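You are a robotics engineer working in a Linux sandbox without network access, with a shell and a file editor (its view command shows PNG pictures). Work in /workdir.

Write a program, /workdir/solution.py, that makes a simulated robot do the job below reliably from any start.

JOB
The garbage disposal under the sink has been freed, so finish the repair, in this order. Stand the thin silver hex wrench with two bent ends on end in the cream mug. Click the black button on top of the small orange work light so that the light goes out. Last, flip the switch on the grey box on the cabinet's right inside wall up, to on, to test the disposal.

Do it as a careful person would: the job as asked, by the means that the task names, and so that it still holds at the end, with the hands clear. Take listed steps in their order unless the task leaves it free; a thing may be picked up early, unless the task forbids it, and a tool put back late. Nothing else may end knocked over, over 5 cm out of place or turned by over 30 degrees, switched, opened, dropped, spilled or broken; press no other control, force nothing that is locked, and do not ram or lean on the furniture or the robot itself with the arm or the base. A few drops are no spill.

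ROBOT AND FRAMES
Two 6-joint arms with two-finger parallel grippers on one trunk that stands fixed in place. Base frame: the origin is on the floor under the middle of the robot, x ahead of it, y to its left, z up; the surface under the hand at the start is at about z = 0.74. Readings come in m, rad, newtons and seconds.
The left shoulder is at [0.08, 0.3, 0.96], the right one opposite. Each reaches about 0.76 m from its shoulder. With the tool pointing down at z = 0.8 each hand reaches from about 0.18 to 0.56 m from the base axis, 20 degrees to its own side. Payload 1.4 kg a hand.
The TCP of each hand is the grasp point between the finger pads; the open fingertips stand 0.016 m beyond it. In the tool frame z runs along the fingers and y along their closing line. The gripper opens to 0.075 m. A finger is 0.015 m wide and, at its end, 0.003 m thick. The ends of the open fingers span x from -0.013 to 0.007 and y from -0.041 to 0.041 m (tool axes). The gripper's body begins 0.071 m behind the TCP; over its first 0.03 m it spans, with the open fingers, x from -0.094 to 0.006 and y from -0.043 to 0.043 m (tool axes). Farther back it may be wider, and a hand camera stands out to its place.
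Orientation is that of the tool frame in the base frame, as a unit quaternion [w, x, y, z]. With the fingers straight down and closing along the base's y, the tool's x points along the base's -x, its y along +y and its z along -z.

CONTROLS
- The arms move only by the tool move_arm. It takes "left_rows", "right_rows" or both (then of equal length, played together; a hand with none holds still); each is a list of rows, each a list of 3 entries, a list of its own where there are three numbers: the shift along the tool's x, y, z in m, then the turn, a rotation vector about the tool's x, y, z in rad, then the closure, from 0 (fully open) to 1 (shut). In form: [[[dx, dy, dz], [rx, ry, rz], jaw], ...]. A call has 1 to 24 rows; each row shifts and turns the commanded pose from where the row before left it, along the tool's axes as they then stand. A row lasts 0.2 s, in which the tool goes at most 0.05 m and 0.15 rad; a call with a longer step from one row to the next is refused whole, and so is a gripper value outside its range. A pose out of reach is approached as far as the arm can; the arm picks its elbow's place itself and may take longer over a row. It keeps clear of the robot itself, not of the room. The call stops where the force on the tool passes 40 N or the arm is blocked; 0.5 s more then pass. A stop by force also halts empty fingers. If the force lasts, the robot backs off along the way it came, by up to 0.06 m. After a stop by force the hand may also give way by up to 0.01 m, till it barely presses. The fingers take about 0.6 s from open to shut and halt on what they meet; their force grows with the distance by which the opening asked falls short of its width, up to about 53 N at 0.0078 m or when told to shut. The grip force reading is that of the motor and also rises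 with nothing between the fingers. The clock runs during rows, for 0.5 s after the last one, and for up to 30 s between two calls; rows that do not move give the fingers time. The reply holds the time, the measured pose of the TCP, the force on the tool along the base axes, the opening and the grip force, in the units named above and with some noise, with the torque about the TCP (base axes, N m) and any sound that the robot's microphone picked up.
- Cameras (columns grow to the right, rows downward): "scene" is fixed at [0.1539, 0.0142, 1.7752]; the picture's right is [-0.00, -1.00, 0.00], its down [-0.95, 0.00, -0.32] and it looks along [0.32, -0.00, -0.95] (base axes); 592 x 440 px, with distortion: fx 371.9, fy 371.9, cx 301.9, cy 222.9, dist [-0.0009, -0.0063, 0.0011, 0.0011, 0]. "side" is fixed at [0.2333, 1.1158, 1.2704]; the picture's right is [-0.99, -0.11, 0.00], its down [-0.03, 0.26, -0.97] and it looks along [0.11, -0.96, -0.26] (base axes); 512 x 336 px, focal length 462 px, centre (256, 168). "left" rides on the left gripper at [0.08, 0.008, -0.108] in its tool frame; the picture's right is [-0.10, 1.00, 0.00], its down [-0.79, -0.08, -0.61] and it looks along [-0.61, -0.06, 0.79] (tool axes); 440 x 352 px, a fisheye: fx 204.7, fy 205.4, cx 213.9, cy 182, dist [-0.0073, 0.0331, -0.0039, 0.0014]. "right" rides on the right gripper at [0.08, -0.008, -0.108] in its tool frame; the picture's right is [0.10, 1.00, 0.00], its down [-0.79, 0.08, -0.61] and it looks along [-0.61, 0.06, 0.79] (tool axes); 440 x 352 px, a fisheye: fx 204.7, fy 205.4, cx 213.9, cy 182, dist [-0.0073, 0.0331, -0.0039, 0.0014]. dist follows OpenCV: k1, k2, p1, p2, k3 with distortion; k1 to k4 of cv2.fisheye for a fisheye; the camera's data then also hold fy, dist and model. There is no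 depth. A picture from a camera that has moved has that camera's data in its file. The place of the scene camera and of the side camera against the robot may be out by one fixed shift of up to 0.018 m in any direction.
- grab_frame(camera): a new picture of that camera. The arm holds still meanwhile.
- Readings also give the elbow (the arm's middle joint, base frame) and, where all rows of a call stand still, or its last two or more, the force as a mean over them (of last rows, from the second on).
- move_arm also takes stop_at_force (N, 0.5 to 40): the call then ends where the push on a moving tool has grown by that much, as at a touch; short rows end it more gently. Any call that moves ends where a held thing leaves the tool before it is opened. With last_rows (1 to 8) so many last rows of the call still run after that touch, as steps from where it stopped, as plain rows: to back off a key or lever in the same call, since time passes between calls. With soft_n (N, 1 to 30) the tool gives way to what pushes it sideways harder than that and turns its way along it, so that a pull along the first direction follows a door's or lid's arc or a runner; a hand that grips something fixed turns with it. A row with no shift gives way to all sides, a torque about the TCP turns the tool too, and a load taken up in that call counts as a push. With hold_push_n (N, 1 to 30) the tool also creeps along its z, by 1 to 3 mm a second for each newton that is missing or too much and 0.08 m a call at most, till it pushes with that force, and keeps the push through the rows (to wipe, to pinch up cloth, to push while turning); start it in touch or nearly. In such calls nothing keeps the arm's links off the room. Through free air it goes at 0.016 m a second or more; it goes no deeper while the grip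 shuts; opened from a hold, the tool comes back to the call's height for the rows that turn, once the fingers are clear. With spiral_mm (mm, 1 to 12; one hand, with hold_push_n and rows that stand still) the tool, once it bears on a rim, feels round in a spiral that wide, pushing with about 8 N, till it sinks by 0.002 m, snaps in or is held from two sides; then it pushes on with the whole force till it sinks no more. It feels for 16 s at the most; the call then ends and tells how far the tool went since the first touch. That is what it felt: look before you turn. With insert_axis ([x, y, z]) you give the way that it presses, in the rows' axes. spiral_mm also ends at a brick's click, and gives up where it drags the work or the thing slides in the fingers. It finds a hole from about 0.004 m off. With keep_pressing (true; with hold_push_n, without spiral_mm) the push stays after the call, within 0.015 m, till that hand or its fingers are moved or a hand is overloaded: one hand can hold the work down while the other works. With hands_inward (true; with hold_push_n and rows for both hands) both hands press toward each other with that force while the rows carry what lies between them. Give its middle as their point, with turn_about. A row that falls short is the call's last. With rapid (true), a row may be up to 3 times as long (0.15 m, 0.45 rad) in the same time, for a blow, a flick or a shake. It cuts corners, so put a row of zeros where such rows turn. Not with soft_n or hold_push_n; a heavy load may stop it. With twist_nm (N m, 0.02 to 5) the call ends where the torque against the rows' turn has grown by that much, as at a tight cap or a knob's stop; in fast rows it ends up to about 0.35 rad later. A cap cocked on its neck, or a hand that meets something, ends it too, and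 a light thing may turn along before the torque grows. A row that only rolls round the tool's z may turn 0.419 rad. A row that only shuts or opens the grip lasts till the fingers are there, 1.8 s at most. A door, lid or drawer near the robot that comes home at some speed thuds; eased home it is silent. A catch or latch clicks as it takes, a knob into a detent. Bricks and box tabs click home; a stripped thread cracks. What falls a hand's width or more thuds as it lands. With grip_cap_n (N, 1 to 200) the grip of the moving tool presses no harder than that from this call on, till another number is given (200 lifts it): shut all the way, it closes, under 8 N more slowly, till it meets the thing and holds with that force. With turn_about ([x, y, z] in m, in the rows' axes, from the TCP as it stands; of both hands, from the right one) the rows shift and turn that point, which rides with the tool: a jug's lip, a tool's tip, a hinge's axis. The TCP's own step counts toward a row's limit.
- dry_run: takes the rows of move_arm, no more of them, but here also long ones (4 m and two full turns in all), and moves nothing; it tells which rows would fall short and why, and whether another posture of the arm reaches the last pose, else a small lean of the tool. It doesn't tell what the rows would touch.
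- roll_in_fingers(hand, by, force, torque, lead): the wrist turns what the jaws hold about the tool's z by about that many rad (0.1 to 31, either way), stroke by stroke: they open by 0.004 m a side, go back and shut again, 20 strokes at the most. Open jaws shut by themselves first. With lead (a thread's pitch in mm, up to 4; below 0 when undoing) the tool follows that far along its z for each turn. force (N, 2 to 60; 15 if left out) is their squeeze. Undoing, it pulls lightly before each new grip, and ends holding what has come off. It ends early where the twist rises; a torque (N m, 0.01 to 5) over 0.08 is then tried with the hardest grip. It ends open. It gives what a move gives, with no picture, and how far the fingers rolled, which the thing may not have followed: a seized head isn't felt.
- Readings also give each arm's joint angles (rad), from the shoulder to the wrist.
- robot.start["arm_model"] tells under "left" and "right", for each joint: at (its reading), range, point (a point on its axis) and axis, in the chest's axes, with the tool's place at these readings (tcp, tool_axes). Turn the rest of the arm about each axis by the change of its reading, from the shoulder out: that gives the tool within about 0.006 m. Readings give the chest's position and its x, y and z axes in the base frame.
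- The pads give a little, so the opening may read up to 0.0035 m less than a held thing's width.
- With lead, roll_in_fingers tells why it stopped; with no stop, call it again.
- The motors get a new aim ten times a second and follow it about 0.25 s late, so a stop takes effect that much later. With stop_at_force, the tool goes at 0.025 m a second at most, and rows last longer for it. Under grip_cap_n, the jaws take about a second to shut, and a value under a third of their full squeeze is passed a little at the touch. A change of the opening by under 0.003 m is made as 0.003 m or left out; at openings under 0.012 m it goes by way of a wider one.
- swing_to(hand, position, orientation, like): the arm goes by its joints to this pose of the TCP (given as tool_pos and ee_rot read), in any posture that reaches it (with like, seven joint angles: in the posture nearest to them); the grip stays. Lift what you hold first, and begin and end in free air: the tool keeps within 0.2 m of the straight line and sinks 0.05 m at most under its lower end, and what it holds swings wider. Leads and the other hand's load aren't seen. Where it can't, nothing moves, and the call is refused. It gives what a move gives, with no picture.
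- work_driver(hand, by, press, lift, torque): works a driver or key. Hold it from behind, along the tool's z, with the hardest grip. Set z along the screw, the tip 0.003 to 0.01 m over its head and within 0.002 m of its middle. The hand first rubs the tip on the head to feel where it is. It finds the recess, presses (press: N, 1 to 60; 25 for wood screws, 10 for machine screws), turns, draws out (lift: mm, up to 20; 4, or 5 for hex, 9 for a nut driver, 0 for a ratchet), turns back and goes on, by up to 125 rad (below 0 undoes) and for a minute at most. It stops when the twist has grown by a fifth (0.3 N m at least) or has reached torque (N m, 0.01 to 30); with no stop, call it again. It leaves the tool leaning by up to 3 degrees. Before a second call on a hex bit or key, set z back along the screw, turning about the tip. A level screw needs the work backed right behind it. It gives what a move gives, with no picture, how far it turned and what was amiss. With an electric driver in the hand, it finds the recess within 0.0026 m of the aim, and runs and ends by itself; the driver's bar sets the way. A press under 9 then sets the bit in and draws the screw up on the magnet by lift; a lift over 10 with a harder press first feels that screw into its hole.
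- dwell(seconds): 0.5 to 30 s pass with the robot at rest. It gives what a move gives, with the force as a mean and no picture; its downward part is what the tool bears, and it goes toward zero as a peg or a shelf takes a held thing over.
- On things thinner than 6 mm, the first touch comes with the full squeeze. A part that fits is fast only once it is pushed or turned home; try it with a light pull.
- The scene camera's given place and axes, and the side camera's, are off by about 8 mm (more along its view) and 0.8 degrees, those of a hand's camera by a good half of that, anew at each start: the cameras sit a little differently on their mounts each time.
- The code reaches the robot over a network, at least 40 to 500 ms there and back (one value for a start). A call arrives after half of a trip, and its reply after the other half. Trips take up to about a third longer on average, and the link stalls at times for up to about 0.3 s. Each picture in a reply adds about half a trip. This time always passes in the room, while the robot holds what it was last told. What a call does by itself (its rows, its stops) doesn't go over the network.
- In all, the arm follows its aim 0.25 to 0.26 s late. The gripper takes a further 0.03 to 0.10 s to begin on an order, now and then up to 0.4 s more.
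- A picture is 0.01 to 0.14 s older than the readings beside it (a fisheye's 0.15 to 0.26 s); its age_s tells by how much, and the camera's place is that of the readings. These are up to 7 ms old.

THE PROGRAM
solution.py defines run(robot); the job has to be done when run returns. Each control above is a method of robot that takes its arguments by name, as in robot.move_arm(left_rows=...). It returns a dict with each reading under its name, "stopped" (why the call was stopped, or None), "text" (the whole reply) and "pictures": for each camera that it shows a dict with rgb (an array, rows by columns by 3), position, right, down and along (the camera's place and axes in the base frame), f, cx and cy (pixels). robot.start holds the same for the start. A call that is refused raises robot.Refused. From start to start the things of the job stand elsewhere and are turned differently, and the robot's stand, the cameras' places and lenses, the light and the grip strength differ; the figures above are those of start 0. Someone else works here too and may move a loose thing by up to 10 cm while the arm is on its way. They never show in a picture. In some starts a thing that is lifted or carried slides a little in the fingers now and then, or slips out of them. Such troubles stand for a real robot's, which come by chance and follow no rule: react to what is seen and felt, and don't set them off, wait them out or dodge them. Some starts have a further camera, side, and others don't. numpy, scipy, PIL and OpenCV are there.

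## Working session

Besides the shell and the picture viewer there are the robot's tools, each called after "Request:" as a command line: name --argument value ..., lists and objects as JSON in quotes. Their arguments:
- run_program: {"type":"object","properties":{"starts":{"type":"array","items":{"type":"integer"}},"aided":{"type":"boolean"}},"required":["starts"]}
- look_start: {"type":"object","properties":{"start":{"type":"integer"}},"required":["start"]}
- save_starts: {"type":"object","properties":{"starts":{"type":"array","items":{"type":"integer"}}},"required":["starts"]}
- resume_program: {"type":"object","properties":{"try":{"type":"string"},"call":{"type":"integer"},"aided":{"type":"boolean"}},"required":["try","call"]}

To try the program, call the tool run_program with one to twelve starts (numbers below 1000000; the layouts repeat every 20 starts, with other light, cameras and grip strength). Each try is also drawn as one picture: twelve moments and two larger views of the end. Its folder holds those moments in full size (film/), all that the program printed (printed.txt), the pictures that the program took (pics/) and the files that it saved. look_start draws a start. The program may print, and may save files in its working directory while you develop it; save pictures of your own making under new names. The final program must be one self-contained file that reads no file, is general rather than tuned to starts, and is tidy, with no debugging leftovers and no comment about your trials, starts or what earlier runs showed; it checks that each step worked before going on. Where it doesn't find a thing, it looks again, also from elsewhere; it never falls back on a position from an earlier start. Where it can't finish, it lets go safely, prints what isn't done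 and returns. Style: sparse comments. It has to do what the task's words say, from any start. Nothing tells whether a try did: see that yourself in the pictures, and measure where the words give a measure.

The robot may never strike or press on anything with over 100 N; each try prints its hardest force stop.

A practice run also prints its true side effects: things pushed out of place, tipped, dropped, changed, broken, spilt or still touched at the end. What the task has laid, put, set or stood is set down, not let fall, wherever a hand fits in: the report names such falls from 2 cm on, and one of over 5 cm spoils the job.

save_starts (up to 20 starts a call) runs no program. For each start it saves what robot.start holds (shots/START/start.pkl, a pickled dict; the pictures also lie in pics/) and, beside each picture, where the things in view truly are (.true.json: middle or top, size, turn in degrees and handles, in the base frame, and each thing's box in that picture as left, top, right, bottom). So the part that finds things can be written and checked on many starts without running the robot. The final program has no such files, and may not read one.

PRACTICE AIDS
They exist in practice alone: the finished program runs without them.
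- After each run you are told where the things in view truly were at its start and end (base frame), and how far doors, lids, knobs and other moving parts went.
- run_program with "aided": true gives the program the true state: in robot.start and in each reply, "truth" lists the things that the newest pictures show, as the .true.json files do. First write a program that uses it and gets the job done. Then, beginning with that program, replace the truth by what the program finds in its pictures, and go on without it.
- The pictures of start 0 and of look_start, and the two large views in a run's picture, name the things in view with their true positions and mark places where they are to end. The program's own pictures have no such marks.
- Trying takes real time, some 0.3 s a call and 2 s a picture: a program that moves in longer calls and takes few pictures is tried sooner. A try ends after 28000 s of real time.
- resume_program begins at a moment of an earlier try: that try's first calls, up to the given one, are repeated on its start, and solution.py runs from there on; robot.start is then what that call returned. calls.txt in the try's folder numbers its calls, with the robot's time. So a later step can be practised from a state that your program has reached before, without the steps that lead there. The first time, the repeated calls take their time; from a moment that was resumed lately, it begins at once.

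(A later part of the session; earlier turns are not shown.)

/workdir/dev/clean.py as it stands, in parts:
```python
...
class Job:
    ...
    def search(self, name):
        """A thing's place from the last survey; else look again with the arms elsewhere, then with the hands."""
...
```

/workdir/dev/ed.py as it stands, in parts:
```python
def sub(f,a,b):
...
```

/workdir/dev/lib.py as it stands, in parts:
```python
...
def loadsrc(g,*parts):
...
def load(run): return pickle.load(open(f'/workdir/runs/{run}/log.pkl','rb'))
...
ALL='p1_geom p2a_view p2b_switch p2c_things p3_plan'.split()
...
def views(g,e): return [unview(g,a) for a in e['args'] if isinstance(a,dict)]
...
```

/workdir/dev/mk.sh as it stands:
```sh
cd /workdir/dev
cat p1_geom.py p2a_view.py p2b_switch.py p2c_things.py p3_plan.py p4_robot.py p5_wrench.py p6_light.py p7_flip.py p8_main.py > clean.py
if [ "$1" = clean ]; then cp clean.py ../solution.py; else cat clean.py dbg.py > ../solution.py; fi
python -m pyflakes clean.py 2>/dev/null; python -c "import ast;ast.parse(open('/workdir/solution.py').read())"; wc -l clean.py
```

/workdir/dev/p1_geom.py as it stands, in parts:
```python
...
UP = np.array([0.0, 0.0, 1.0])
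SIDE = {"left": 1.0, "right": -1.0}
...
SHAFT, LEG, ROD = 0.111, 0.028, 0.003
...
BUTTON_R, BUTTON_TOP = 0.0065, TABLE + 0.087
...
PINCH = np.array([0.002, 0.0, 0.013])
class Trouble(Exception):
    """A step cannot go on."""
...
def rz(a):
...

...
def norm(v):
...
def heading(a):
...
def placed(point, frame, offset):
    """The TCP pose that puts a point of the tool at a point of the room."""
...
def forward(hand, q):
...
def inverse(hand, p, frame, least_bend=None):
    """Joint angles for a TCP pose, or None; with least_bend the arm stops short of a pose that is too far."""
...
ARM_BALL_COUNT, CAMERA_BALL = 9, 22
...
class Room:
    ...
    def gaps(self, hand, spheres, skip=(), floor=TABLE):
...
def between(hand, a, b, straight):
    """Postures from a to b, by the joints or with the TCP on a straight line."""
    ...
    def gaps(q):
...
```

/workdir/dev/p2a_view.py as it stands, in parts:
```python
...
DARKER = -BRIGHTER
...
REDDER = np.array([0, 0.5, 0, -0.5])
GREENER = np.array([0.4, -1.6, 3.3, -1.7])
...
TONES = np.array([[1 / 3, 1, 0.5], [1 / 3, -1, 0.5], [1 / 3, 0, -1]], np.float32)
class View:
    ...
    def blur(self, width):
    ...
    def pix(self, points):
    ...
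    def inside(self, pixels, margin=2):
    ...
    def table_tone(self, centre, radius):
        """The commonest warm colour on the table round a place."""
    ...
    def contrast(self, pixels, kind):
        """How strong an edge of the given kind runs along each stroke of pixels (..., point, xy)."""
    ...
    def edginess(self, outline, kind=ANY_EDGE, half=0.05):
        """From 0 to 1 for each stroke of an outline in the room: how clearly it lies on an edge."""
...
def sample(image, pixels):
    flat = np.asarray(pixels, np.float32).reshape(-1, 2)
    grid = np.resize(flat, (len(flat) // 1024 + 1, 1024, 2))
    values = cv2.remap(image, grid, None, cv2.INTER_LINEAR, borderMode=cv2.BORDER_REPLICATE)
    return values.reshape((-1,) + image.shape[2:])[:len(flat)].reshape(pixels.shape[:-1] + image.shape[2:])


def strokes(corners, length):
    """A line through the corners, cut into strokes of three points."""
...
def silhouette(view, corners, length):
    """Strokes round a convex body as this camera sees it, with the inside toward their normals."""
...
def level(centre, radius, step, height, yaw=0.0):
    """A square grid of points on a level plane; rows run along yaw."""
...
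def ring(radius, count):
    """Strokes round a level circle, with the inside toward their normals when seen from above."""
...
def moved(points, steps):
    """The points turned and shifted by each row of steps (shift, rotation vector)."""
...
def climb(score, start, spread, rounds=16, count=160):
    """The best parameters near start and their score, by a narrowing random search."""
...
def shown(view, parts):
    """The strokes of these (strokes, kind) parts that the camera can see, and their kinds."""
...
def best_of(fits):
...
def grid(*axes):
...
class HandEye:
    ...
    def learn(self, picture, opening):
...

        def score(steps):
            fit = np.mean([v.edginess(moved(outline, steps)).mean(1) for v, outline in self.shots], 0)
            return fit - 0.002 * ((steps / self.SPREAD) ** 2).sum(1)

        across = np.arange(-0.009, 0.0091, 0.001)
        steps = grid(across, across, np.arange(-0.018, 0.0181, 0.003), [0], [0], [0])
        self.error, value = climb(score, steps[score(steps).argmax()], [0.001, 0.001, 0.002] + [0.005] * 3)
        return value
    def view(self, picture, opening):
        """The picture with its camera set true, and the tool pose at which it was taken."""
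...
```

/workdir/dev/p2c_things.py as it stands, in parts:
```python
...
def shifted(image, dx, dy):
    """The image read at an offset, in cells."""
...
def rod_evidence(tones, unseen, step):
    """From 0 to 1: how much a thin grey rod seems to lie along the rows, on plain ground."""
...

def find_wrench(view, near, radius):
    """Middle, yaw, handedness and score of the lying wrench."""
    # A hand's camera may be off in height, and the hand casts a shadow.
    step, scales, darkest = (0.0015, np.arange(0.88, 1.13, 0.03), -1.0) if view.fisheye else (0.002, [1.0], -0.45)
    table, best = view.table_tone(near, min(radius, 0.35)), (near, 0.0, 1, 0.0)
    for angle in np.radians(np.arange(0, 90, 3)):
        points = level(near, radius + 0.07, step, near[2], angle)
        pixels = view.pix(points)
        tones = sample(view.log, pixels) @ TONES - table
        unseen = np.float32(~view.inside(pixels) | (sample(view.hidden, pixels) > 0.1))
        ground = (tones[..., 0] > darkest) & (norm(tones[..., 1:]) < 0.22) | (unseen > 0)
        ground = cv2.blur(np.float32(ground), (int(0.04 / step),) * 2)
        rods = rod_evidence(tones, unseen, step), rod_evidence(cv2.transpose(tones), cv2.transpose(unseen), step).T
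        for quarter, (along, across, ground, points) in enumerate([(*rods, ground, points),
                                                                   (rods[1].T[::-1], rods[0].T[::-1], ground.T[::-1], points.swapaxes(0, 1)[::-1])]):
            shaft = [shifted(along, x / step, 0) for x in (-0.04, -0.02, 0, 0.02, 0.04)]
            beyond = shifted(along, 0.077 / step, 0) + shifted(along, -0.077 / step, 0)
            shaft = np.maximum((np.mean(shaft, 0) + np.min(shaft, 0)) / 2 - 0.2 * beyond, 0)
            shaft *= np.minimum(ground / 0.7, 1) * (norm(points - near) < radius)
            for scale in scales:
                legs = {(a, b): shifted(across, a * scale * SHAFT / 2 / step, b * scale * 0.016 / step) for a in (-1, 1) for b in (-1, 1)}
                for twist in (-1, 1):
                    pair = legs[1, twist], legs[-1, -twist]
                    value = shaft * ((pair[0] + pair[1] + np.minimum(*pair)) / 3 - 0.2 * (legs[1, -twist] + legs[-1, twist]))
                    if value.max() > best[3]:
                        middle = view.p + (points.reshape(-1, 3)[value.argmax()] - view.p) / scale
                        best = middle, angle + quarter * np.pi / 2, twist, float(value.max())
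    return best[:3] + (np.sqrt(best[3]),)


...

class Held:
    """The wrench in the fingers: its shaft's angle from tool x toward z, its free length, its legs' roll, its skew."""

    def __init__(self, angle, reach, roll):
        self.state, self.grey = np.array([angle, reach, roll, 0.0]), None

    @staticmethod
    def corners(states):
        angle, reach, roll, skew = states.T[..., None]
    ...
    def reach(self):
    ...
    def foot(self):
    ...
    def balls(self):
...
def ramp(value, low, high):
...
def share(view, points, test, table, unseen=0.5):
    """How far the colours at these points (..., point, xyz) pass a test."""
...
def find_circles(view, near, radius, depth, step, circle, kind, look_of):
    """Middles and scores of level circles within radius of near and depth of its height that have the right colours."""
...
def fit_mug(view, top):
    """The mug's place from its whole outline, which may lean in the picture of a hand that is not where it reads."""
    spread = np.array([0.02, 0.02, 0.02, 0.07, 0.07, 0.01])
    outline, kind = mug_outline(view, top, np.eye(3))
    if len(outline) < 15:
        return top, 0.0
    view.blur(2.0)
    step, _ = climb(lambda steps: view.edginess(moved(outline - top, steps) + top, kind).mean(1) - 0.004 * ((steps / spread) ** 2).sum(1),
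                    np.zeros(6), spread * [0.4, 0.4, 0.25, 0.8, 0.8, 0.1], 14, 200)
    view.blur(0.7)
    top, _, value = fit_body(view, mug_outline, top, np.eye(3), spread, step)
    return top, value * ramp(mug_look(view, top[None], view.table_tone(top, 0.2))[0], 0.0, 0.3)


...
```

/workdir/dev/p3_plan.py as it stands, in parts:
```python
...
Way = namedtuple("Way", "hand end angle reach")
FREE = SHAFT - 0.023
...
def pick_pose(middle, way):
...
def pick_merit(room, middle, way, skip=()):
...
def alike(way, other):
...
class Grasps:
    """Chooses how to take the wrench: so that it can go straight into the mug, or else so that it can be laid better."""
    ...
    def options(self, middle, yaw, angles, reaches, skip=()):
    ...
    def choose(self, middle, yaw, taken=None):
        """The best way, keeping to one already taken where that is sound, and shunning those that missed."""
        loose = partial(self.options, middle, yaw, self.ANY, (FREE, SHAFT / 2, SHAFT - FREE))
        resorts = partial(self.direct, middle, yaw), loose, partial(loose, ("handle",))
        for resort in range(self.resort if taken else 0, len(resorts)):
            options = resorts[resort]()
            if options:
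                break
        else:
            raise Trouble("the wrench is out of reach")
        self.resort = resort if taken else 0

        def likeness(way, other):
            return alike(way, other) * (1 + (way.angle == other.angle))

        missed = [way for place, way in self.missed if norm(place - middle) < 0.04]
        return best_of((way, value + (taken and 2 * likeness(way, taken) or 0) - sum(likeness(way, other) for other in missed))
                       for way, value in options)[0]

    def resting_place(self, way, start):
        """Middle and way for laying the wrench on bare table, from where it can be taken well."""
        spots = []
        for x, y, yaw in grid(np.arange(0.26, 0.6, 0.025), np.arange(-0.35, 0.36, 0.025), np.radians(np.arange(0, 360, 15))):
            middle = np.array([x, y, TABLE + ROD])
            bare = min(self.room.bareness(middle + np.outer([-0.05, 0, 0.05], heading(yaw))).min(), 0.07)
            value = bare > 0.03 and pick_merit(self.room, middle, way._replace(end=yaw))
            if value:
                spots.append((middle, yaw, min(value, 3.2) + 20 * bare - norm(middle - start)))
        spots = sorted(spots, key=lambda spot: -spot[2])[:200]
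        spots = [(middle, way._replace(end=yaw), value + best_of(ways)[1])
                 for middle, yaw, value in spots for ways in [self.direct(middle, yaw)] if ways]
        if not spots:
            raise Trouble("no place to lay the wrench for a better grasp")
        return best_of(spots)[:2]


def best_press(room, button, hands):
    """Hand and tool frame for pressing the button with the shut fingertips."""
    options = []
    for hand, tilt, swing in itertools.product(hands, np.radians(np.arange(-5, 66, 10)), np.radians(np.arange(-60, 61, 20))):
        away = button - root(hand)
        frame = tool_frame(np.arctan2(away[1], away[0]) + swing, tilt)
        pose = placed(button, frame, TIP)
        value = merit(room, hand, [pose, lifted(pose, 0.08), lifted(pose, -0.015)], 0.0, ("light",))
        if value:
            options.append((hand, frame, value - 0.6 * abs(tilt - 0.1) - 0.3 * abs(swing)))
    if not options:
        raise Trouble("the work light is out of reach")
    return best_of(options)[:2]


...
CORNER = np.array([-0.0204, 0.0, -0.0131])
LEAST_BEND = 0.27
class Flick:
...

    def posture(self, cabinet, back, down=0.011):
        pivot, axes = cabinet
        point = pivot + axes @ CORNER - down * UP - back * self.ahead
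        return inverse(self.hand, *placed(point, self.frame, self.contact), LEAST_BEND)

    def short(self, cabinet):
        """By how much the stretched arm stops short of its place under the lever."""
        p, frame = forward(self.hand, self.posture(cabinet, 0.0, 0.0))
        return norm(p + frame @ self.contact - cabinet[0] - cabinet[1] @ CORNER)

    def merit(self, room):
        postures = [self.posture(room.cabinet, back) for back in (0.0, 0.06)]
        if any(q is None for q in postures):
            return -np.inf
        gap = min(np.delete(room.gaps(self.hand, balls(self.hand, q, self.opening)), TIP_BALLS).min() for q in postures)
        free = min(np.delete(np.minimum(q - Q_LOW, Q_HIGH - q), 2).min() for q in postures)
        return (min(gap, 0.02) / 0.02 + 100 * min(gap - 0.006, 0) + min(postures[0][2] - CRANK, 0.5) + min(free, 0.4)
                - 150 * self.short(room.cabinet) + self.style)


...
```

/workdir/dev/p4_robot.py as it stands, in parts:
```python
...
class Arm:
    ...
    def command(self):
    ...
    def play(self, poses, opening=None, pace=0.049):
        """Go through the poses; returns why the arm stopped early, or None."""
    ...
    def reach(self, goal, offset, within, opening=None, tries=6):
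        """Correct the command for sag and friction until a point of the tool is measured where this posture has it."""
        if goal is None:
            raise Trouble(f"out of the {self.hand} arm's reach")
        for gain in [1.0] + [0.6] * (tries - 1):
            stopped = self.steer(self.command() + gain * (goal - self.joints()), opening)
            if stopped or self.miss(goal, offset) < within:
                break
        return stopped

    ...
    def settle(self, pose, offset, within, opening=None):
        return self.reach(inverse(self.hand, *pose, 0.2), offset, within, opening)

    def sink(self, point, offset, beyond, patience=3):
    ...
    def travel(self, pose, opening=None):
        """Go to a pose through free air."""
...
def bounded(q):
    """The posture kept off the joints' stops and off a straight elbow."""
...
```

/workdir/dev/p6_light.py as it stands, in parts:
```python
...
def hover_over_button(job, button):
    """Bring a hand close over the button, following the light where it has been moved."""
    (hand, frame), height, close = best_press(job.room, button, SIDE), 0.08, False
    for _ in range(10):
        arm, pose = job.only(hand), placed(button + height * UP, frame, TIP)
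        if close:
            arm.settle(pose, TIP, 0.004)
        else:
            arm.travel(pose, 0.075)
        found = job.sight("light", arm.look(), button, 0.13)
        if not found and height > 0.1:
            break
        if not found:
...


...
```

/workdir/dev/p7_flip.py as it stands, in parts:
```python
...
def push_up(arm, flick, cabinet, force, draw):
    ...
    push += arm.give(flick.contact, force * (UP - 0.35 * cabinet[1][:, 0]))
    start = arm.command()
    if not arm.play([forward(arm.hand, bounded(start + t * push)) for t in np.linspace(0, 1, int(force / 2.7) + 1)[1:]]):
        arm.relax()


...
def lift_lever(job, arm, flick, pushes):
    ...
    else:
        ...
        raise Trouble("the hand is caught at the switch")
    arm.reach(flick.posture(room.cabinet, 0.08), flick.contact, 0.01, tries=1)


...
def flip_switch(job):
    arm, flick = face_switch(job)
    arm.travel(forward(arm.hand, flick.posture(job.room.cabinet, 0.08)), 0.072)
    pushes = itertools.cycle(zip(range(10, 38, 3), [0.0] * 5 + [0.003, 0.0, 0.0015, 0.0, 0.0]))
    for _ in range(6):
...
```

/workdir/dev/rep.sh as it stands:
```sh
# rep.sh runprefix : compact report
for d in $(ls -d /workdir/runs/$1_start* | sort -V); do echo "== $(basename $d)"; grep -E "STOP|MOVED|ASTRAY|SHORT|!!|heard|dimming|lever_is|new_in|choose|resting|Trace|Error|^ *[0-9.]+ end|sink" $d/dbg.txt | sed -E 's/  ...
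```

```bash
cd /workdir/dev; grep -hE "FAKE|MOVED|!!" ../runs/028_start*/dbg.txt | tr '\n' '|'; echo; bash rep.sh 028 | cut -c1-600; grep -E "find_button|best_press|!!|FAKE" ../runs/028_start207/dbg.txt | cut -c1-120; grep -E "find_mug|measure|FAKE" ../runs/028_start21[34]/dbg.txt | cut -c22-150
```

```text
 16.3 FAKE mug 11,-71,0| 16.3 FAKE wrench 81,-55,0|124.7 FAKE light 43,50,0| 15.6 FAKE mug -76,-25,0| 15.6 FAKE wrench 69,9,0|131.0 FAKE light -83,-9,0| 16.5 FAKE mug 20,90,0| 16.5 FAKE wrench 68,43,0|111.9 FAKE light -72,31,0| 16.6 FAKE mug 69,-38,0| 16.6 FAKE wrench 65,39,0|116.3 FAKE light -67,0,0|129.9 !! press_button the work light is not where it was| 16.5 FAKE mug 13,65,0| 16.5 FAKE wrench 11,-63,0| 74.7    MOVED offset hex wrench 8,10,0 yaw -39.0 -36.0|145.6 FAKE light 27,-61,0| 17.5 FAKE mug 47,-78,0| 17.5 FAKE wrench 20,67,0|141.9 FAKE light 27,79,0| 16.9 FAKE mug -23,83,0| 16.9 FAKE wrench -34,-60,0| 16.9 !! choose the wrench is out of reach| 16.9 !! take_wrench the wrench is out of reach| 16.9 !! stand_wrench the wrench is out of reach| 16.3 FAKE mug -66,-3,0| 16.3 FAKE wrench 51,-65,0| 16.3 !! choose the wrench is out of reach| 16.3 !! take_wrench the wrench is out of reach| 16.3 !! stand_wrench the wrench is out of reach|
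== 028_start202
choose left end 190 angle -36 reach 23|choose left end 12 angle 14 reach 88|choose left end 12 angle 14 reach 88|choose left end 12 angle 14 reach 88|sink left 0,0,5|sink left 1,-2,-1|new_in_mouth 0.725|heard: click|sink left 0,0,0|#27 dimming 0.0134| the arm was blocked (hand on something outside)|heard: click|#33 lever_is_up hand 0.6310|end|
== 028_start204
choose right end 292 angle 10 reach 88|choose right end 267 angle 3 reach 88|choose right end 267 angle 3 reach 88|choose right end 267 angle 3 reach 88|sink left -1,-1,-3|sink left 2,0,-4|new_in_mouth 0.409|heard: click|sink left 0,0,-3|#33 dimming 0.0126| the force on the tool passed its limit at 40 N (the readings are from|heard: click|#39 lever_is_up hand 0.6348|end|
== 028_start206
choose right end 274 angle 3 reach 88|choose right end 258 angle 10 reach 88|choose right end 261 angle 10 reach 88|choose right end 258 angle 10 reach 88|sink left 0,-1,5|sink left 2,3,3|new_in_mouth 0.470|heard: click|sink left 1,0,-1|#27 dimming 0.0126| the arm was blocked (hand on something outside)|heard: click|#33 lever_is_up hand 0.6632|end|
== 028_start207
choose left end 166 angle 6 reach 88|choose left end 153 angle 3 reach 88|choose left end 153 angle 3 reach 88|choose left end 153 angle 3 reach 88|sink left -2,1,1|sink left 1,-2,-1|new_in_mouth 0.411|!! press_button the work light is not where it was|#26 dimming -0.0000|heard: click|sink left 0,0,-1|#32 dimming 0.0143| the arm was blocked (hand on something outside)|heard: click|#38 lever_is_up hand 0.6077|end|
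== 028_start213
choose right end 330 angle 3 reach 88|choose right end 321 angle 3 reach 88|choose right end 318 angle 3 reach 88|choose right end 318 angle 3 reach 88|sink left 0,0,2|MOVED offset hex wrench 8,10,0 yaw -39.0 -36.0|sink left 2,2,2|new_in_mouth 0.585|heard: click|sink left 1,0,-1|#27 dimming 0.0136| the arm was blocked (hand on something outside)|heard: click|#33 lever_is_up hand 0.6971|end|
== 028_start214
choose right end 92 angle 18 reach 88|choose right end 273 angle 3 reach 88|choose right end 276 angle 3 reach 88|choose right end 276 angle 3 reach 88|sink left 0,0,0|sink left 2,0,1|new_in_mouth 1.042|heard: click|sink left 1,0,1|#27 dimming 0.0130|heard: click|#33 lever_is_up hand 0.5995|end|
== 028_start218
!! choose the wrench is out of reach|!! take_wrench the wrench is out of reach|!! stand_wrench the wrench is out of reach|end|
== 028_start221
!! choose the wrench is out of reach|!! take_wrench the wrench is out of reach|!! stand_wrench the wrench is out of reach|end|
 16.6 FAKE mug 69,-38,0
 16.6 #2 find_button 0.66 at 381,315,827 off  err -4,5,0  8.2s
 16.6 FAKE wrench 65,39,0
116.3 #18 find_button 0.67 at 381,315,827 off  err -4,5,0  2.4s
116.3 #20 find_button 0.67 at 381,315,827 off  err -4,5,0  1.8s
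116.3 FAKE light -67,0,0
116.3 -- best_press left z [ 0.087  0.005 -0.996] 0.1s
126.7 #21 find_button hand 0.31 at 379,326,776 off 65,11,-51 err -6,16,-51  1.5s
129.9 #22 find_button hand 0.36 at 386,307,764 off 72,-8,-63 err 1,-3,-63  1.5s
129.9 !! press_button the work light is not where it was
134.8 #24 find_button 0.66 at 381,316,826 off  err -4,6,-1  2.4s
134.8 -- best_press left z [ 0.087  0.004 -0.996] 0.2s
143.8 #27 find_button hand 0.83 at 386,312,825 off 4,-4,-2 err 1,2,-2  1.6s
148.4 #28 find_button hand 0.83 at 385,310,826 off -1,-2,-1 err 0,0,-1  1.7s
170.8 #30 find_button 0.69 at 381,316,827 off  err -4,6,0  3.0s
dbg.txt: 16.5 #1 find_mug 0.80 at 362,-264,835 off  err -7,-1,0  2.0s
dbg.txt: 16.5 FAKE mug 13,65,0
dbg.txt: 16.5 FAKE wrench 11,-63,0
dbg.txt: 76.7 #8 measure hand 0.63 [0.052 0.088 3.142 0.   ] -> [0.025 0.093 3.112 0.003] {'centre': [0.328, -0.048, 0.764], 'til
dbg.txt: 92.5 #9 measure hand 0.59 [0.025 0.093 3.112 0.003] -> [0.025 0.093 3.112 0.003] {'centre': [0.341, -0.163, 0.919], 'til
dbg.txt: 92.5 #10 find_mug hand 0.57 at 363,-246,824 off -13,-47,-11 err -6,17,-11  1.7s
dbg.txt:108.4 #11 measure hand 0.42 [0.025 0.093 3.112 0.003] -> [0.022 0.092 3.108 0.006] {'centre': [0.332, -0.285, 0.898], 'ti
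dbg.txt:108.4 #12 find_mug hand 0.54 at 365,-269,844 off 2,-23,9 err -4,-6,9  1.4s
dbg.txt:113.7 #13 measure hand 0.44 [0.022 0.092 3.108 0.006] -> [0.022 0.092 3.108 0.006] {'centre': [0.335, -0.306, 0.921], 'ti
dbg.txt:113.7 #14 find_mug hand 0.68 at 366,-269,843 off 1,1,8 err -3,-6,8  1.1s
dbg.txt:122.8 #15 measure hand 0.53 [0.022 0.092 3.108 0.006] -> [0.022 0.092 3.108 0.006] {'centre': [0.371, -0.255, 0.905], 'ti
dbg.txt:122.8 #16 find_mug hand 0.32 at 362,-260,845 off -4,8,2 err -7,2,10  1.0s
dbg.txt:145.6 #17 find_mug 0.76 at 364,-266,835 off  err -6,-3,0  1.8s
dbg.txt:145.6 FAKE light 27,-61,0
dbg.txt:184.7 #24 find_mug 0.76 at 364,-264,835 off  err -6,-1,0  1.9s
dbg.txt: 17.5 #1 find_mug 0.83 at 582,-225,835 off  err 7,4,0  2.9s
dbg.txt: 17.5 FAKE mug 47,-78,0
dbg.txt: 17.5 FAKE wrench 20,67,0
dbg.txt: 84.4 #8 measure hand 0.55 [0.052 0.088 3.142 0.   ] -> [0.026 0.089 3.137 0.013] {'centre': [0.361, -0.089, 0.762], 'til
dbg.txt: 97.5 #9 measure hand 0.63 [0.026 0.089 3.137 0.013] -> [0.039 0.088 3.136 0.006] {'centre': [0.571, -0.274, 0.934], 'til
dbg.txt: 97.5 #10 find_mug hand 0.52 at 591,-224,823 off -38,79,-12 err 16,5,-12  1.3s
dbg.txt:102.5 #11 measure hand 0.51 [0.039 0.088 3.136 0.006] -> [0.039 0.088 3.136 0.006] {'centre': [0.533, -0.211, 0.912], 'ti
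dbg.txt:102.5 #12 find_mug hand 0.52 at 575,-224,823 off -16,1,-12 err 0,5,-12  2.0s
dbg.txt:107.7 #13 measure hand 0.56 [0.039 0.088 3.136 0.006] -> [0.039 0.088 3.136 0.006] {'centre': [0.52, -0.207, 0.922], 'til
dbg.txt:107.7 #14 find_mug hand 0.52 at 574,-223,823 off 0,0,-12 err 0,6,-12  1.1s
dbg.txt:114.5 #15 measure hand 0.56 [0.039 0.088 3.136 0.006] -> [0.039 0.088 3.136 0.006] {'centre': [0.574, -0.214, 0.906], 'ti
dbg.txt:114.5 #16 find_mug hand 0.51 at 576,-226,825 off 2,-3,3 err 2,3,-10  1.1s
dbg.txt:141.9 #17 find_mug 0.85 at 582,-224,835 off  err 8,5,0  1.8s
dbg.txt:141.9 FAKE light 27,79,0
dbg.txt:194.4 #24 find_mug 0.85 at 582,-224,835 off  err 8,5,0  1.7s
```

```bash
cd /workdir/runs && python - <<'E'
import glob,re,numpy as np
n=0
for f in sorted(glob.glob('*/dbg.txt')):
    if f.startswith('028'): continue
    t=open(f).read()
    if 'take_wrench' not in t: continue
    n+=1
    for l in t.split('\n'):
        m=re.search(r'(find_\w+) hand ([\d.]+) at \S+ off (\S+)',l)
        if m:
            o=np.array(m[3].split(','),float)
            if np.hypot(*o[:2])>32 and float(m[2])>0.5: print(f,l[:110])
        if 'MOVED' in l or 'slipped' in l: print(f,l[:110])
print(n)
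E
grep -l -iE "someone|moved by|slid in|slipped" */printed.txt */calls.txt 2>/dev/null | head; ls 027_start203; head -5 027_start203/calls.txt
```

```text
013_start13/dbg.txt  32.3 #5 find_wrench hand 0.85 at 332,-31,743 off -9,37,0 err 4,14,0 yaw 138 tw 1 2.3s
013_start13/dbg.txt  62.8 #9 find_mug hand 0.59 at 367,-263,846 off -19,29,11 err -1,0,11  1.3s
013_start13/dbg.txt 107.7 #17 find_mug hand 0.63 at 379,-253,840 off -7,37,5 err 10,10,5  1.9s
014_start1/dbg.txt 129.5    MOVED offset hex wrench 11,8,0 yaw 131.0 128.0
014_start16/dbg.txt  33.5 #5 find_wrench hand 0.84 at 510,2,743 off -34,-5,0 err 0,-4,0 yaw 150 tw 1 4.1s
014_start16/dbg.txt  70.4 #9 find_mug hand 0.69 at 285,-162,830 off -33,-7,-5 err 2,-5,-5  1.3s
014_start16/dbg.txt 118.5 #18 find_button hand 0.59 at 607,96,822 off -37,-2,-5 err -4,0,-5  1.4s
018_start103/dbg.txt  38.3 #5 find_wrench hand 0.86 at 340,28,743 off -32,7,0  yaw 96 tw 1 2.6s
018_start103/dbg.txt  81.1 #9 find_mug hand 0.54 at 249,-191,851 off -29,23,16   1.4s
018_start112/dbg.txt  31.8 #5 find_wrench hand 0.79 at 294,-3,743 off 32,12,0  yaw 36 tw 1 3.0s
018_start112/dbg.txt 120.4 #23 find_button hand 0.82 at 391,191,827 off 37,18,0   1.5s
018_start113/dbg.txt  34.9 #5 find_wrench hand 0.87 at 334,-31,743 off 20,33,0  yaw 135 tw 1 9.5s
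018_start113/dbg.txt  65.5 #9 find_mug hand 0.52 at 370,-248,834 off 15,33,-1   1.8s
018_start118/dbg.txt 197.2 #22 find_mug hand 0.52 at 341,-87,801 off 13,81,-36   0.7s
024_start104/dbg.txt  36.2 #5 find_wrench hand 0.82 at 282,-19,743 off 0,33,0  yaw 87 tw 1 2.2s
43
calls.pkl
calls.txt
dbg.txt
film
film.png
log.pkl
pics
printed.txt
solution.py
1 6.1 s move_arm
2 8.0 s move_arm
3 10.8 s move_arm
4 13.6 s move_arm
5 14.1 s grab_frame
```

```bash
cd /workdir/dev && bash mk.sh && python - <<'E'
import re,ast,collections
s=open('clean.py').read()
t=ast.parse(s)
names=[]
for n in ast.walk(t):
    if isinstance(n,(ast.FunctionDef,ast.ClassDef)): names.append(n.name)
for n in t.body:
    if isinstance(n,ast.Assign):
        for x in ast.walk(n.targets[0]):
            if isinstance(x,ast.Name): names.append(x.id)
print('unused',[n for n in names if len(re.findall(r'\b'+n+r'\b',s))<2])
L=s.split('\n');print(collections.Counter((len(l)-1)//10*10 for l in L if len(l)>110))
E
grep -nE '^.{121,}' p[1-8]*.py | cut -c1-220
```

```text
1670 clean.py
unused []
Counter({110: 38, 120: 20, 130: 10, 140: 1})
p1_geom.py:209:        cell = np.rint((points[..., :2] - self.MIDDLE[:2] + self.RADIUS) / self.STEP).astype(int).clip(0, len(self.bare) - 1)
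p2a_view.py:65:            cv2.circle(self.hidden, np.int32(pixel).tolist(), int((radius + 0.012) * self.focal[0] / norm(centre - self.p)), 1, -1)
p2a_view.py:100:            value = self.contrast(pixels + (offsets[..., None] * across)[:, :, None], kind) * np.exp(-0.5 * (offsets / reach) ** 2)
p2a_view.py:138:    return np.r_[centre[:2], height] + offsets[None, :, None] * heading(yaw) + offsets[:, None, None] * heading(yaw + np.pi / 2)
p2a_view.py:249:        shapes.append(np.array([[0.006, y, -0.055] for y in np.linspace(-0.06, 0.06, 7)] + [[0.006, 0.06, -0.15], [0.006, -0.06, -0.15]]))
p2c_things.py:21:    value = np.maximum(rough - 1.5 * beside - 0.35 * jump[..., 0], 0) + np.maximum(-ridge[..., 2] - 0.7 * ridge[..., 1] - jump[..., 2], 0)
p2c_things.py:40:                                                                   (rods[1].T[::-1], rods[0].T[::-1], ground.T[::-1], points.swapaxes(0, 1)[::-1])]):
p2c_things.py:46:                legs = {(a, b): shifted(across, a * scale * SHAFT / 2 / step, b * scale * 0.016 / step) for a in (-1, 1) for b in (-1, 1)}
p2c_things.py:49:                    value = shaft * ((pair[0] + pair[1] + np.minimum(*pair)) / 3 - 0.2 * (legs[1, -twist] + legs[-1, twist]))
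p2c_things.py:57:    corners = np.array([[-SHAFT / 2, -twist * LEG, 0], [-SHAFT / 2, 0, 0], [SHAFT / 2, 0, 0], [SHAFT / 2, twist * LEG, 0]])
p2c_things.py:89:        return np.c_[np.vstack([np.linspace(upper, end, 5)[1:-1], (upper + upper_tip) / 2, self.foot]), [0.006] * 3 + [0.012] * 2]
p2c_things.py:144:        return np.sqrt(strength * look_of(view, places, table)) - 0.03 * ((places[:, 2] - near[2]) / (depth + 0.005)) ** 2
p2c_things.py:164:    return (share(view, within, cream, table) * share(view, rim, lambda bright, *_: ramp(bright, -0.6, -0.3), table, 0.8)
p2c_things.py:178:        parts += [(strokes([left - 0.085 * UP, left], 0.01), GREENER), (strokes([right, right - 0.085 * UP], 0.01), GREENER)]
p2c_things.py:197:    step, _ = climb(lambda steps: view.edginess(moved(outline - top, steps) + top, kind).mean(1) - 0.004 * ((steps / spread) ** 2).sum(1),
p2c_things.py:213:    empty = min((shifted(empty, *by) for by in grid(range(-3, 4), range(-3, 4))), key=lambda image: np.abs(image - now)[within].sum())
p2c_things.py:257:        return ramp(yellow, 0.2, 0.45) * ramp(red, 0.03, 0.12) * ramp(yellow - red, 0.08, 0.22) * ramp(bright, -1.0, -0.7)
p2c_things.py:278:    return shown(view, [(silhouette(view, body, 0.01), 2 * REDDER), (foot[beside], DARKER), (silhouette(view, button, 0.01), -REDDER)])
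p2c_things.py:283:    fits = find_circles(view, near, radius, 0.016 * view.fisheye, 0.003, ring(BUTTON_R + 0.0005, 12), -REDDER, button_look)
p3_plan.py:5:# A way to take the lying wrench: the yaw of its end on the camera's side, the hand's lean, and the pinch's distance from that end.
p3_plan.py:66:    """Chooses how to take the wrench: so that it can go straight into the mug, or else so that it can be laid better."""
p3_plan.py:81:        return [(way, value + 0.5 * way.angle) for way in ways for value in [pick_merit(self.room, middle, way, skip)] if value]
p3_plan.py:84:        return [(way, min(value, stand) + 0.3 * (value + stand)) for way, value in self.options(middle, yaw, self.UPRIGHT, [FREE])
p3_plan.py:103:        return best_of((way, value + (taken and 2 * likeness(way, taken) or 0) - sum(likeness(way, other) for other in missed))
p3_plan.py:109:        for x, y, yaw in grid(np.arange(0.26, 0.6, 0.025), np.arange(-0.35, 0.36, 0.025), np.radians(np.arange(0, 360, 15))):
p3_plan.py:126:    for hand, tilt, swing in itertools.product(hands, np.radians(np.arange(-5, 66, 10)), np.radians(np.arange(-60, 61, 20))):
p4_robot.py:157:            if room.gaps(self.hand, balls(self.hand, inverse(self.hand, *pose), load=self.held))[ARM_BALL_COUNT:].min() > 0.06:
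p5_wrench.py:58:    pose = pick_pose(*Grasps(job.room).resting_place(Way(arm.hand, 0.0, arm.held.angle, arm.held.reach), arm.point(PINCH)))
p5_wrench.py:74:    """Bring the wrench's foot just over the mug, following the mug where it has been moved; returns the tool's frame."""
p7_flip.py:23:    if not arm.play([forward(arm.hand, bounded(start + t * push)) for t in np.linspace(0, 1, int(force / 2.7) + 1)[1:]]):
p7_flip.py:66:            q = next(q for q in (flick.posture(room.cabinet, b) for b in np.r_[np.arange(back, 0.06, -0.01), 0.06]) if q is not None)
```

```bash
cd /workdir/dev && mkdir -p bak028 && cp p[1-8]*.py bak028/ && python - <<'E'
from ed import *
sub('p1_geom.py','''        cell = np.rint((points[..., :2] - self.MIDDLE[:2] + self.RADIUS) / self.STEP).astype(int).clip(0, len(self.bare) - 1)
''','''        cell = np.rint((points[..., :2] - self.MIDDLE[:2] + self.RADIUS) / self.STEP).astype(int)
        cell = cell.clip(0, len(self.bare) - 1)
''')
f='p2a_view.py'
sub(f,'''            cv2.circle(self.hidden, np.int32(pixel).tolist(), int((radius + 0.012) * self.focal[0] / norm(centre - self.p)), 1, -1)
''','''            size = (radius + 0.012) * self.focal[0] / norm(centre - self.p)
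            cv2.circle(self.hidden, np.int32(pixel).tolist(), int(size), 1, -1)
''')
sub(f,'''            value = self.contrast(pixels + (offsets[..., None] * across)[:, :, None], kind) * np.exp(-0.5 * (offsets / reach) ** 2)
''','''            value = self.contrast(pixels + (offsets[..., None] * across)[:, :, None], kind)
            value = value * np.exp(-0.5 * (offsets / reach) ** 2)
''')
sub(f,'''    return np.r_[centre[:2], height] + offsets[None, :, None] * heading(yaw) + offsets[:, None, None] * heading(yaw + np.pi / 2)
''','''    along, across = offsets[:, None] * heading(yaw), offsets[:, None] * heading(yaw + np.pi / 2)
    return np.r_[centre[:2], height] + along + across[:, None]
''')
sub(f,'''        shapes.append(np.array([[0.006, y, -0.055] for y in np.linspace(-0.06, 0.06, 7)] + [[0.006, 0.06, -0.15], [0.006, -0.06, -0.15]]))
        for shape in shapes:
''','''        body = np.vstack([grid([0.006], np.linspace(-0.06, 0.06, 7), [-0.055]), grid([0.006], [0.06, -0.06], [-0.15])])
        for shape in shapes + [body]:
''')
sub(f,'''    grid = np.resize(flat, (len(flat) // 1024 + 1, 1024, 2))
    values = cv2.remap(image, grid, None''','''    rows = np.resize(flat, (len(flat) // 1024 + 1, 1024, 2))
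    values = cv2.remap(image, rows, None''')
f='p2c_things.py'
sub(f,'''    value = np.maximum(rough - 1.5 * beside - 0.35 * jump[..., 0], 0) + np.maximum(-ridge[..., 2] - 0.7 * ridge[..., 1] - jump[..., 2], 0)
''','''    value = np.maximum(rough - 1.5 * beside - 0.35 * jump[..., 0], 0)
    value += np.maximum(-ridge[..., 2] - 0.7 * ridge[..., 1] - jump[..., 2], 0)
''')
between(f,'def find_wrench','class Held','''def wrench_evidence(along, across, step, scales):
    """For each scale and handedness: how much a shaft along the rows with a leg at each end seems to lie there."""
    shaft = [shifted(along, x / step, 0) for x in (-0.04, -0.02, 0, 0.02, 0.04)]
    beyond = shifted(along, 0.077 / step, 0) + shifted(along, -0.077 / step, 0)
    shaft = np.maximum((np.mean(shaft, 0) + np.min(shaft, 0)) / 2 - 0.2 * beyond, 0)
    for scale in scales:
        legs = {(end, side): shifted(across, end * scale * SHAFT / 2 / step, side * scale * 0.016 / step)
                for end in (-1, 1) for side in (-1, 1)}
        for twist in (-1, 1):
            pair, others = (legs[1, twist], legs[-1, -twist]), legs[1, -twist] + legs[-1, twist]
            yield scale, twist, shaft * ((pair[0] + pair[1] + np.minimum(*pair)) / 3 - 0.2 * others)


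def find_wrench(view, near, radius):
    """Middle, yaw, handedness and score of the lying wrench."""
    # A hand's camera may be off in height, and the hand casts a shadow.
    step, scales, darkest = (0.0015, np.arange(0.88, 1.13, 0.03), -1.0) if view.fisheye else (0.002, [1.0], -0.45)
    table, best = view.table_tone(near, min(radius, 0.35)), (near, 0.0, 1, 0.0)
    for angle in np.radians(np.arange(0, 90, 3)):
        points = level(near, radius + 0.07, step, near[2], angle)
        pixels = view.pix(points)
        tones = sample(view.log, pixels) @ TONES - table
        unseen = np.float32(~view.inside(pixels) | (sample(view.hidden, pixels) > 0.1))
        ground = (tones[..., 0] > darkest) & (norm(tones[..., 1:]) < 0.22) | (unseen > 0)
        ground = cv2.blur(np.float32(ground), (int(0.04 / step),) * 2)
        weight = np.minimum(ground / 0.7, 1) * (norm(points - near) < radius)
        along = rod_evidence(tones, unseen, step)
        across = rod_evidence(cv2.transpose(tones), cv2.transpose(unseen), step).T
        for yaw in (angle, angle + np.pi / 2):
            for scale, twist, value in wrench_evidence(along, across, step, scales):
                value *= weight
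                if value.max() > best[3]:
                    middle = view.p + (points.reshape(-1, 3)[value.argmax()] - view.p) / scale
                    best = middle, yaw, twist, float(value.max())
            along, across, weight, points = map(np.rot90, (across, along, weight, points))
    return best[:3] + (np.sqrt(best[3]),)


def wrench_line(middle, yaw, twist):
    half = np.array([[SHAFT / 2, 0, 0], [SHAFT / 2, twist * LEG, 0]])
    return strokes(middle + np.vstack([-half[::-1], half]) @ rz(yaw).T, 0.015).reshape(-1, 3)


''')
sub(f,'''        return np.c_[np.vstack([np.linspace(upper, end, 5)[1:-1], (upper + upper_tip) / 2, self.foot]), [0.006] * 3 + [0.012] * 2]
''','''        centres = np.vstack([np.linspace(upper, end, 5)[1:-1], (upper + upper_tip) / 2, self.foot])
        return np.c_[centres, [0.006] * 3 + [0.012] * 2]
''')
sub(f,'''        return np.sqrt(strength * look_of(view, places, table)) - 0.03 * ((places[:, 2] - near[2]) / (depth + 0.005)) ** 2
''','''        astray = (places[:, 2] - near[2]) / (depth + 0.005)
        return np.sqrt(strength * look_of(view, places, table)) - 0.03 * astray ** 2
''')
sub(f,'''    return (share(view, within, cream, table) * share(view, rim, lambda bright, *_: ramp(bright, -0.6, -0.3), table, 0.8)
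            * (1 - 0.7 * share(view, outside, cream, table)))
''','''    shine = share(view, rim, lambda bright, *_: ramp(bright, -0.6, -0.3), table, 0.8)
    return share(view, within, cream, table) * shine * (1 - 0.7 * share(view, outside, cream, table))
''')
sub(f,'''        parts += [(strokes([left - 0.085 * UP, left], 0.01), GREENER), (strokes([right, right - 0.085 * UP], 0.01), GREENER)]
''','''        parts += [(strokes(side, 0.01), GREENER) for side in ([left - 0.085 * UP, left], [right, right - 0.085 * UP])]
''')
sub(f,'''    view.blur(2.0)
    step, _ = climb(lambda steps: view.edginess(moved(outline - top, steps) + top, kind).mean(1) - 0.004 * ((steps / spread) ** 2).sum(1),
                    np.zeros(6), spread * [0.4, 0.4, 0.25, 0.8, 0.8, 0.1], 14, 200)
''','''
    def score(steps):
        return view.edginess(moved(outline - top, steps) + top, kind).mean(1) - 0.004 * ((steps / spread) ** 2).sum(1)

    view.blur(2.0)
    step, _ = climb(score, np.zeros(6), spread * [0.4, 0.4, 0.25, 0.8, 0.8, 0.1], 14, 200)
''')
sub(f,'''    empty = min((shifted(empty, *by) for by in grid(range(-3, 4), range(-3, 4))), key=lambda image: np.abs(image - now)[within].sum())
''','''    empty = min((shifted(empty, *by) for by in grid(range(-3, 4), range(-3, 4))),
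                key=lambda image: np.abs(image - now)[within].sum())
''')
sub(f,'''        return ramp(yellow, 0.2, 0.45) * ramp(red, 0.03, 0.12) * ramp(yellow - red, 0.08, 0.22) * ramp(bright, -1.0, -0.7)
''','''        hue = ramp(yellow, 0.2, 0.45) * ramp(red, 0.03, 0.12) * ramp(yellow - red, 0.08, 0.22)
        return hue * ramp(bright, -1.0, -0.7)
''')
sub(f,'''    return shown(view, [(silhouette(view, body, 0.01), 2 * REDDER), (foot[beside], DARKER), (silhouette(view, button, 0.01), -REDDER)])
''','''    return shown(view, [(silhouette(view, body, 0.01), 2 * REDDER), (foot[beside], DARKER),
                        (silhouette(view, button, 0.01), -REDDER)])
''')
sub(f,'''    fits = find_circles(view, near, radius, 0.016 * view.fisheye, 0.003, ring(BUTTON_R + 0.0005, 12), -REDDER, button_look)
''','''    circle = ring(BUTTON_R + 0.0005, 12)
    fits = find_circles(view, near, radius, 0.016 * view.fisheye, 0.003, circle, -REDDER, button_look)
''')
f='p3_plan.py'
sub(f,'''# A way to take the lying wrench: the yaw of its end on the camera's side, the hand's lean, and the pinch's distance from that end.
''','''# How to take the wrench: the yaw of its end on the camera's side, the hand's lean, the pinch's distance from that end.
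''')
sub(f,'''    """Chooses how to take the wrench: so that it can go straight into the mug, or else so that it can be laid better."""
''','''    """Chooses how to take the wrench: to go straight into the mug, or else to be laid better first."""
''')
sub(f,'''        return [(way, value + 0.5 * way.angle) for way in ways for value in [pick_merit(self.room, middle, way, skip)] if value]
''','''        rated = ((way, pick_merit(self.room, middle, way, skip)) for way in ways)
        return [(way, value + 0.5 * way.angle) for way, value in rated if value]
''')
sub(f,'''        return [(way, min(value, stand) + 0.3 * (value + stand)) for way, value in self.options(middle, yaw, self.UPRIGHT, [FREE])
                for stand in [self.stand(way.hand, way.angle)] if stand]
''','''        rated = ((way, value, self.stand(way.hand, way.angle))
                 for way, value in self.options(middle, yaw, self.UPRIGHT, [FREE]))
        return [(way, min(value, stand) + 0.3 * (value + stand)) for way, value, stand in rated if stand]
''')
between(f,'        def likeness(way, other):','    def resting_place','''        weights = [(way, -1) for place, way in self.missed if norm(place - middle) < 0.04]
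        weights += [(taken, 2)] if taken else []

        def leaning(way):
            return sum(weight * (1 + (way.angle == other.angle)) for other, weight in weights if alike(way, other))

        return best_of((way, value + leaning(way)) for way, value in options)[0]

''')
sub(f,'''        self.resort = resort if taken else 0

''','''        self.resort = resort if taken else 0
''')
sub(f,'''        spots = []
        for x, y, yaw in grid(np.arange(0.26, 0.6, 0.025), np.arange(-0.35, 0.36, 0.025), np.radians(np.arange(0, 360, 15))):
''','''        spots, yaws = [], np.radians(np.arange(0, 360, 15))
        for x, y, yaw in grid(np.arange(0.26, 0.6, 0.025), np.arange(-0.35, 0.36, 0.025), yaws):
''')
sub(f,'''def best_press(room, button, hands):''','''def best_press(room, button):''')
sub(f,'''    options = []
    for hand, tilt, swing in itertools.product(hands, np.radians(np.arange(-5, 66, 10)), np.radians(np.arange(-60, 61, 20))):
''','''    options = []
    for hand, (tilt, swing) in itertools.product(SIDE, np.radians(grid(range(-5, 66, 10), range(-60, 61, 20)))):
''')
sub(f,'''    def posture(self, cabinet, back, down=0.011):
        pivot, axes = cabinet
        point = pivot + axes @ CORNER - down * UP - back * self.ahead
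        return inverse(self.hand, *placed(point, self.frame, self.contact), LEAST_BEND)
''','''    def posture(self, cabinet, back, down=0.011):
        pivot, axes = cabinet
        point = pivot + axes @ CORNER - down * UP - back * self.ahead
        q = inverse(self.hand, *placed(point, self.frame, self.contact), LEAST_BEND)
        if q is None:
            raise Trouble("the switch is out of reach")
        return q

    def stand_off(self, cabinet, back):
        """The pose before the lever, as far back as asked or else as far as the arm can."""
        while True:
            try:
                return forward(self.hand, self.posture(cabinet, back))
            except Trouble:
                back -= 0.01
                if back < 0.05:
                    raise
''')
sub(f,'''        postures = [self.posture(room.cabinet, back) for back in (0.0, 0.06)]
        if any(q is None for q in postures):
            return -np.inf
''','''        try:
            postures, short = [self.posture(room.cabinet, back) for back in (0.0, 0.06)], self.short(room.cabinet)
        except Trouble:
            return -np.inf
''')
sub(f,'- 150 * self.short(room.cabinet) + self.style)','- 150 * short + self.style)')
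f='p4_robot.py'
sub(f,'''            if room.gaps(self.hand, balls(self.hand, inverse(self.hand, *pose), load=self.held))[ARM_BALL_COUNT:].min() > 0.06:
''','''            spheres = balls(self.hand, inverse(self.hand, *pose), load=self.held)
            if room.gaps(self.hand, spheres)[ARM_BALL_COUNT:].min() > 0.06:
''')
sub(f,'''        if goal is None:
            raise Trouble(f"out of the {self.hand} arm's reach")
        for gain''','''        for gain''')
sub(f,'''        return self.reach(inverse(self.hand, *pose, 0.2), offset, within, opening)
''','''        goal = inverse(self.hand, *pose, 0.2)
        if goal is None:
            raise Trouble(f"the {self.hand} arm cannot reach its work")
        return self.reach(goal, offset, within, opening)
''')
f='p5_wrench.py'
sub(f,'''    pose = pick_pose(*Grasps(job.room).resting_place(Way(arm.hand, 0.0, arm.held.angle, arm.held.reach), arm.point(PINCH)))
''','''    way = Way(arm.hand, 0.0, arm.held.angle, arm.held.reach)
    pose = pick_pose(*Grasps(job.room).resting_place(way, arm.point(PINCH)))
''')
sub(f,'''    """Bring the wrench's foot just over the mug, following the mug where it has been moved; returns the tool's frame."""
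''','''    """Bring the wrench's foot just over the mug, also where that has been moved; returns the tool's frame or None."""
''')
f='p6_light.py'
s=open(f).read().replace('best_press(job.room, button, SIDE)','best_press(job.room, button)');open(f,'w').write(s)
f='p7_flip.py'
sub(f,'''    start = arm.command()
    if not arm.play([forward(arm.hand, bounded(start + t * push)) for t in np.linspace(0, 1, int(force / 2.7) + 1)[1:]]):
''','''    commands = np.linspace(arm.command(), arm.command() + push, int(force / 2.7) + 1)[1:]
    if not arm.play([forward(arm.hand, bounded(q)) for q in commands]):
''')
sub(f,'''            q = next(q for q in (flick.posture(room.cabinet, b) for b in np.r_[np.arange(back, 0.06, -0.01), 0.06]) if q is not None)
            arm.travel(forward(arm.hand, q), 0.072)
''','''            arm.travel(flick.stand_off(room.cabinet, back), 0.072)
''')
sub(f,'''    arm.travel(forward(arm.hand, flick.posture(job.room.cabinet, 0.08)), 0.072)
''','''    arm.travel(flick.stand_off(job.room.cabinet, 0.08), 0.072)
''')
sub(f,'''    arm.reach(flick.posture(room.cabinet, 0.08), flick.contact, 0.01, tries=1)
''','''    arm.settle(flick.stand_off(room.cabinet, 0.08), flick.contact, 0.02)
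''')
E
bash mk.sh; grep -nE '^.{121,}' p[1-8]*.py | cut -c1-220
export OMP_NUM_THREADS=1 OPENBLAS_NUM_THREADS=1; cat > t_same.py <<'E'
from lib import *
G=globals();loadsrc(G,*ALL)
for run in sys.argv[1:]:
    L=load(run);o=[]
    for e in L:
        if e['name'] in('find_wrench','find_mug','find_button') and len(o)<14:
            v=views(G,e)[0];r=G[e['name']](v,*e['args'][1:]);o.append('%s %.3f %.1f'%(e['name'][5],r[-1]-e['out'][-1],1000*norm(r[0]-e['out'][0]))+(' y%.2f t%d'%(r[1]-e['out'][1],r[2]-e['out'][2]) if len(r)==4 else ''))
    print(run,' | '.join(o),flush=True)
E
python t_same.py 028_start202 028_start214
```

```text
1710 clean.py
028_start202 m 0.000 0.0 | b 0.000 0.0 | w 0.000 0.0 y0.00 t0 | w 0.000 0.0 y0.00 t0 | w 0.000 0.0 y0.00 t0 | w 0.000 0.0 y0.00 t0 | m 0.000 0.0 | m 0.000 0.0 | m 0.000 0.0 | m 0.000 0.0 | m 0.000 0.0 | b 0.000 0.0 | b 0.000 0.0 | b 0.000 0.0
028_start214 m 0.000 0.0 | b 0.000 0.0 | w 0.000 0.0 y0.00 t0 | w 0.000 0.0 y0.00 t0 | w 0.000 0.0 y0.00 t0 | w 0.000 0.0 y0.00 t0 | m 0.000 0.0 | m 0.000 0.0 | m 0.000 0.0 | m 0.000 0.0 | m 0.000 0.0 | b 0.000 0.0 | b 0.000 0.0 | b 0.000 0.0
```

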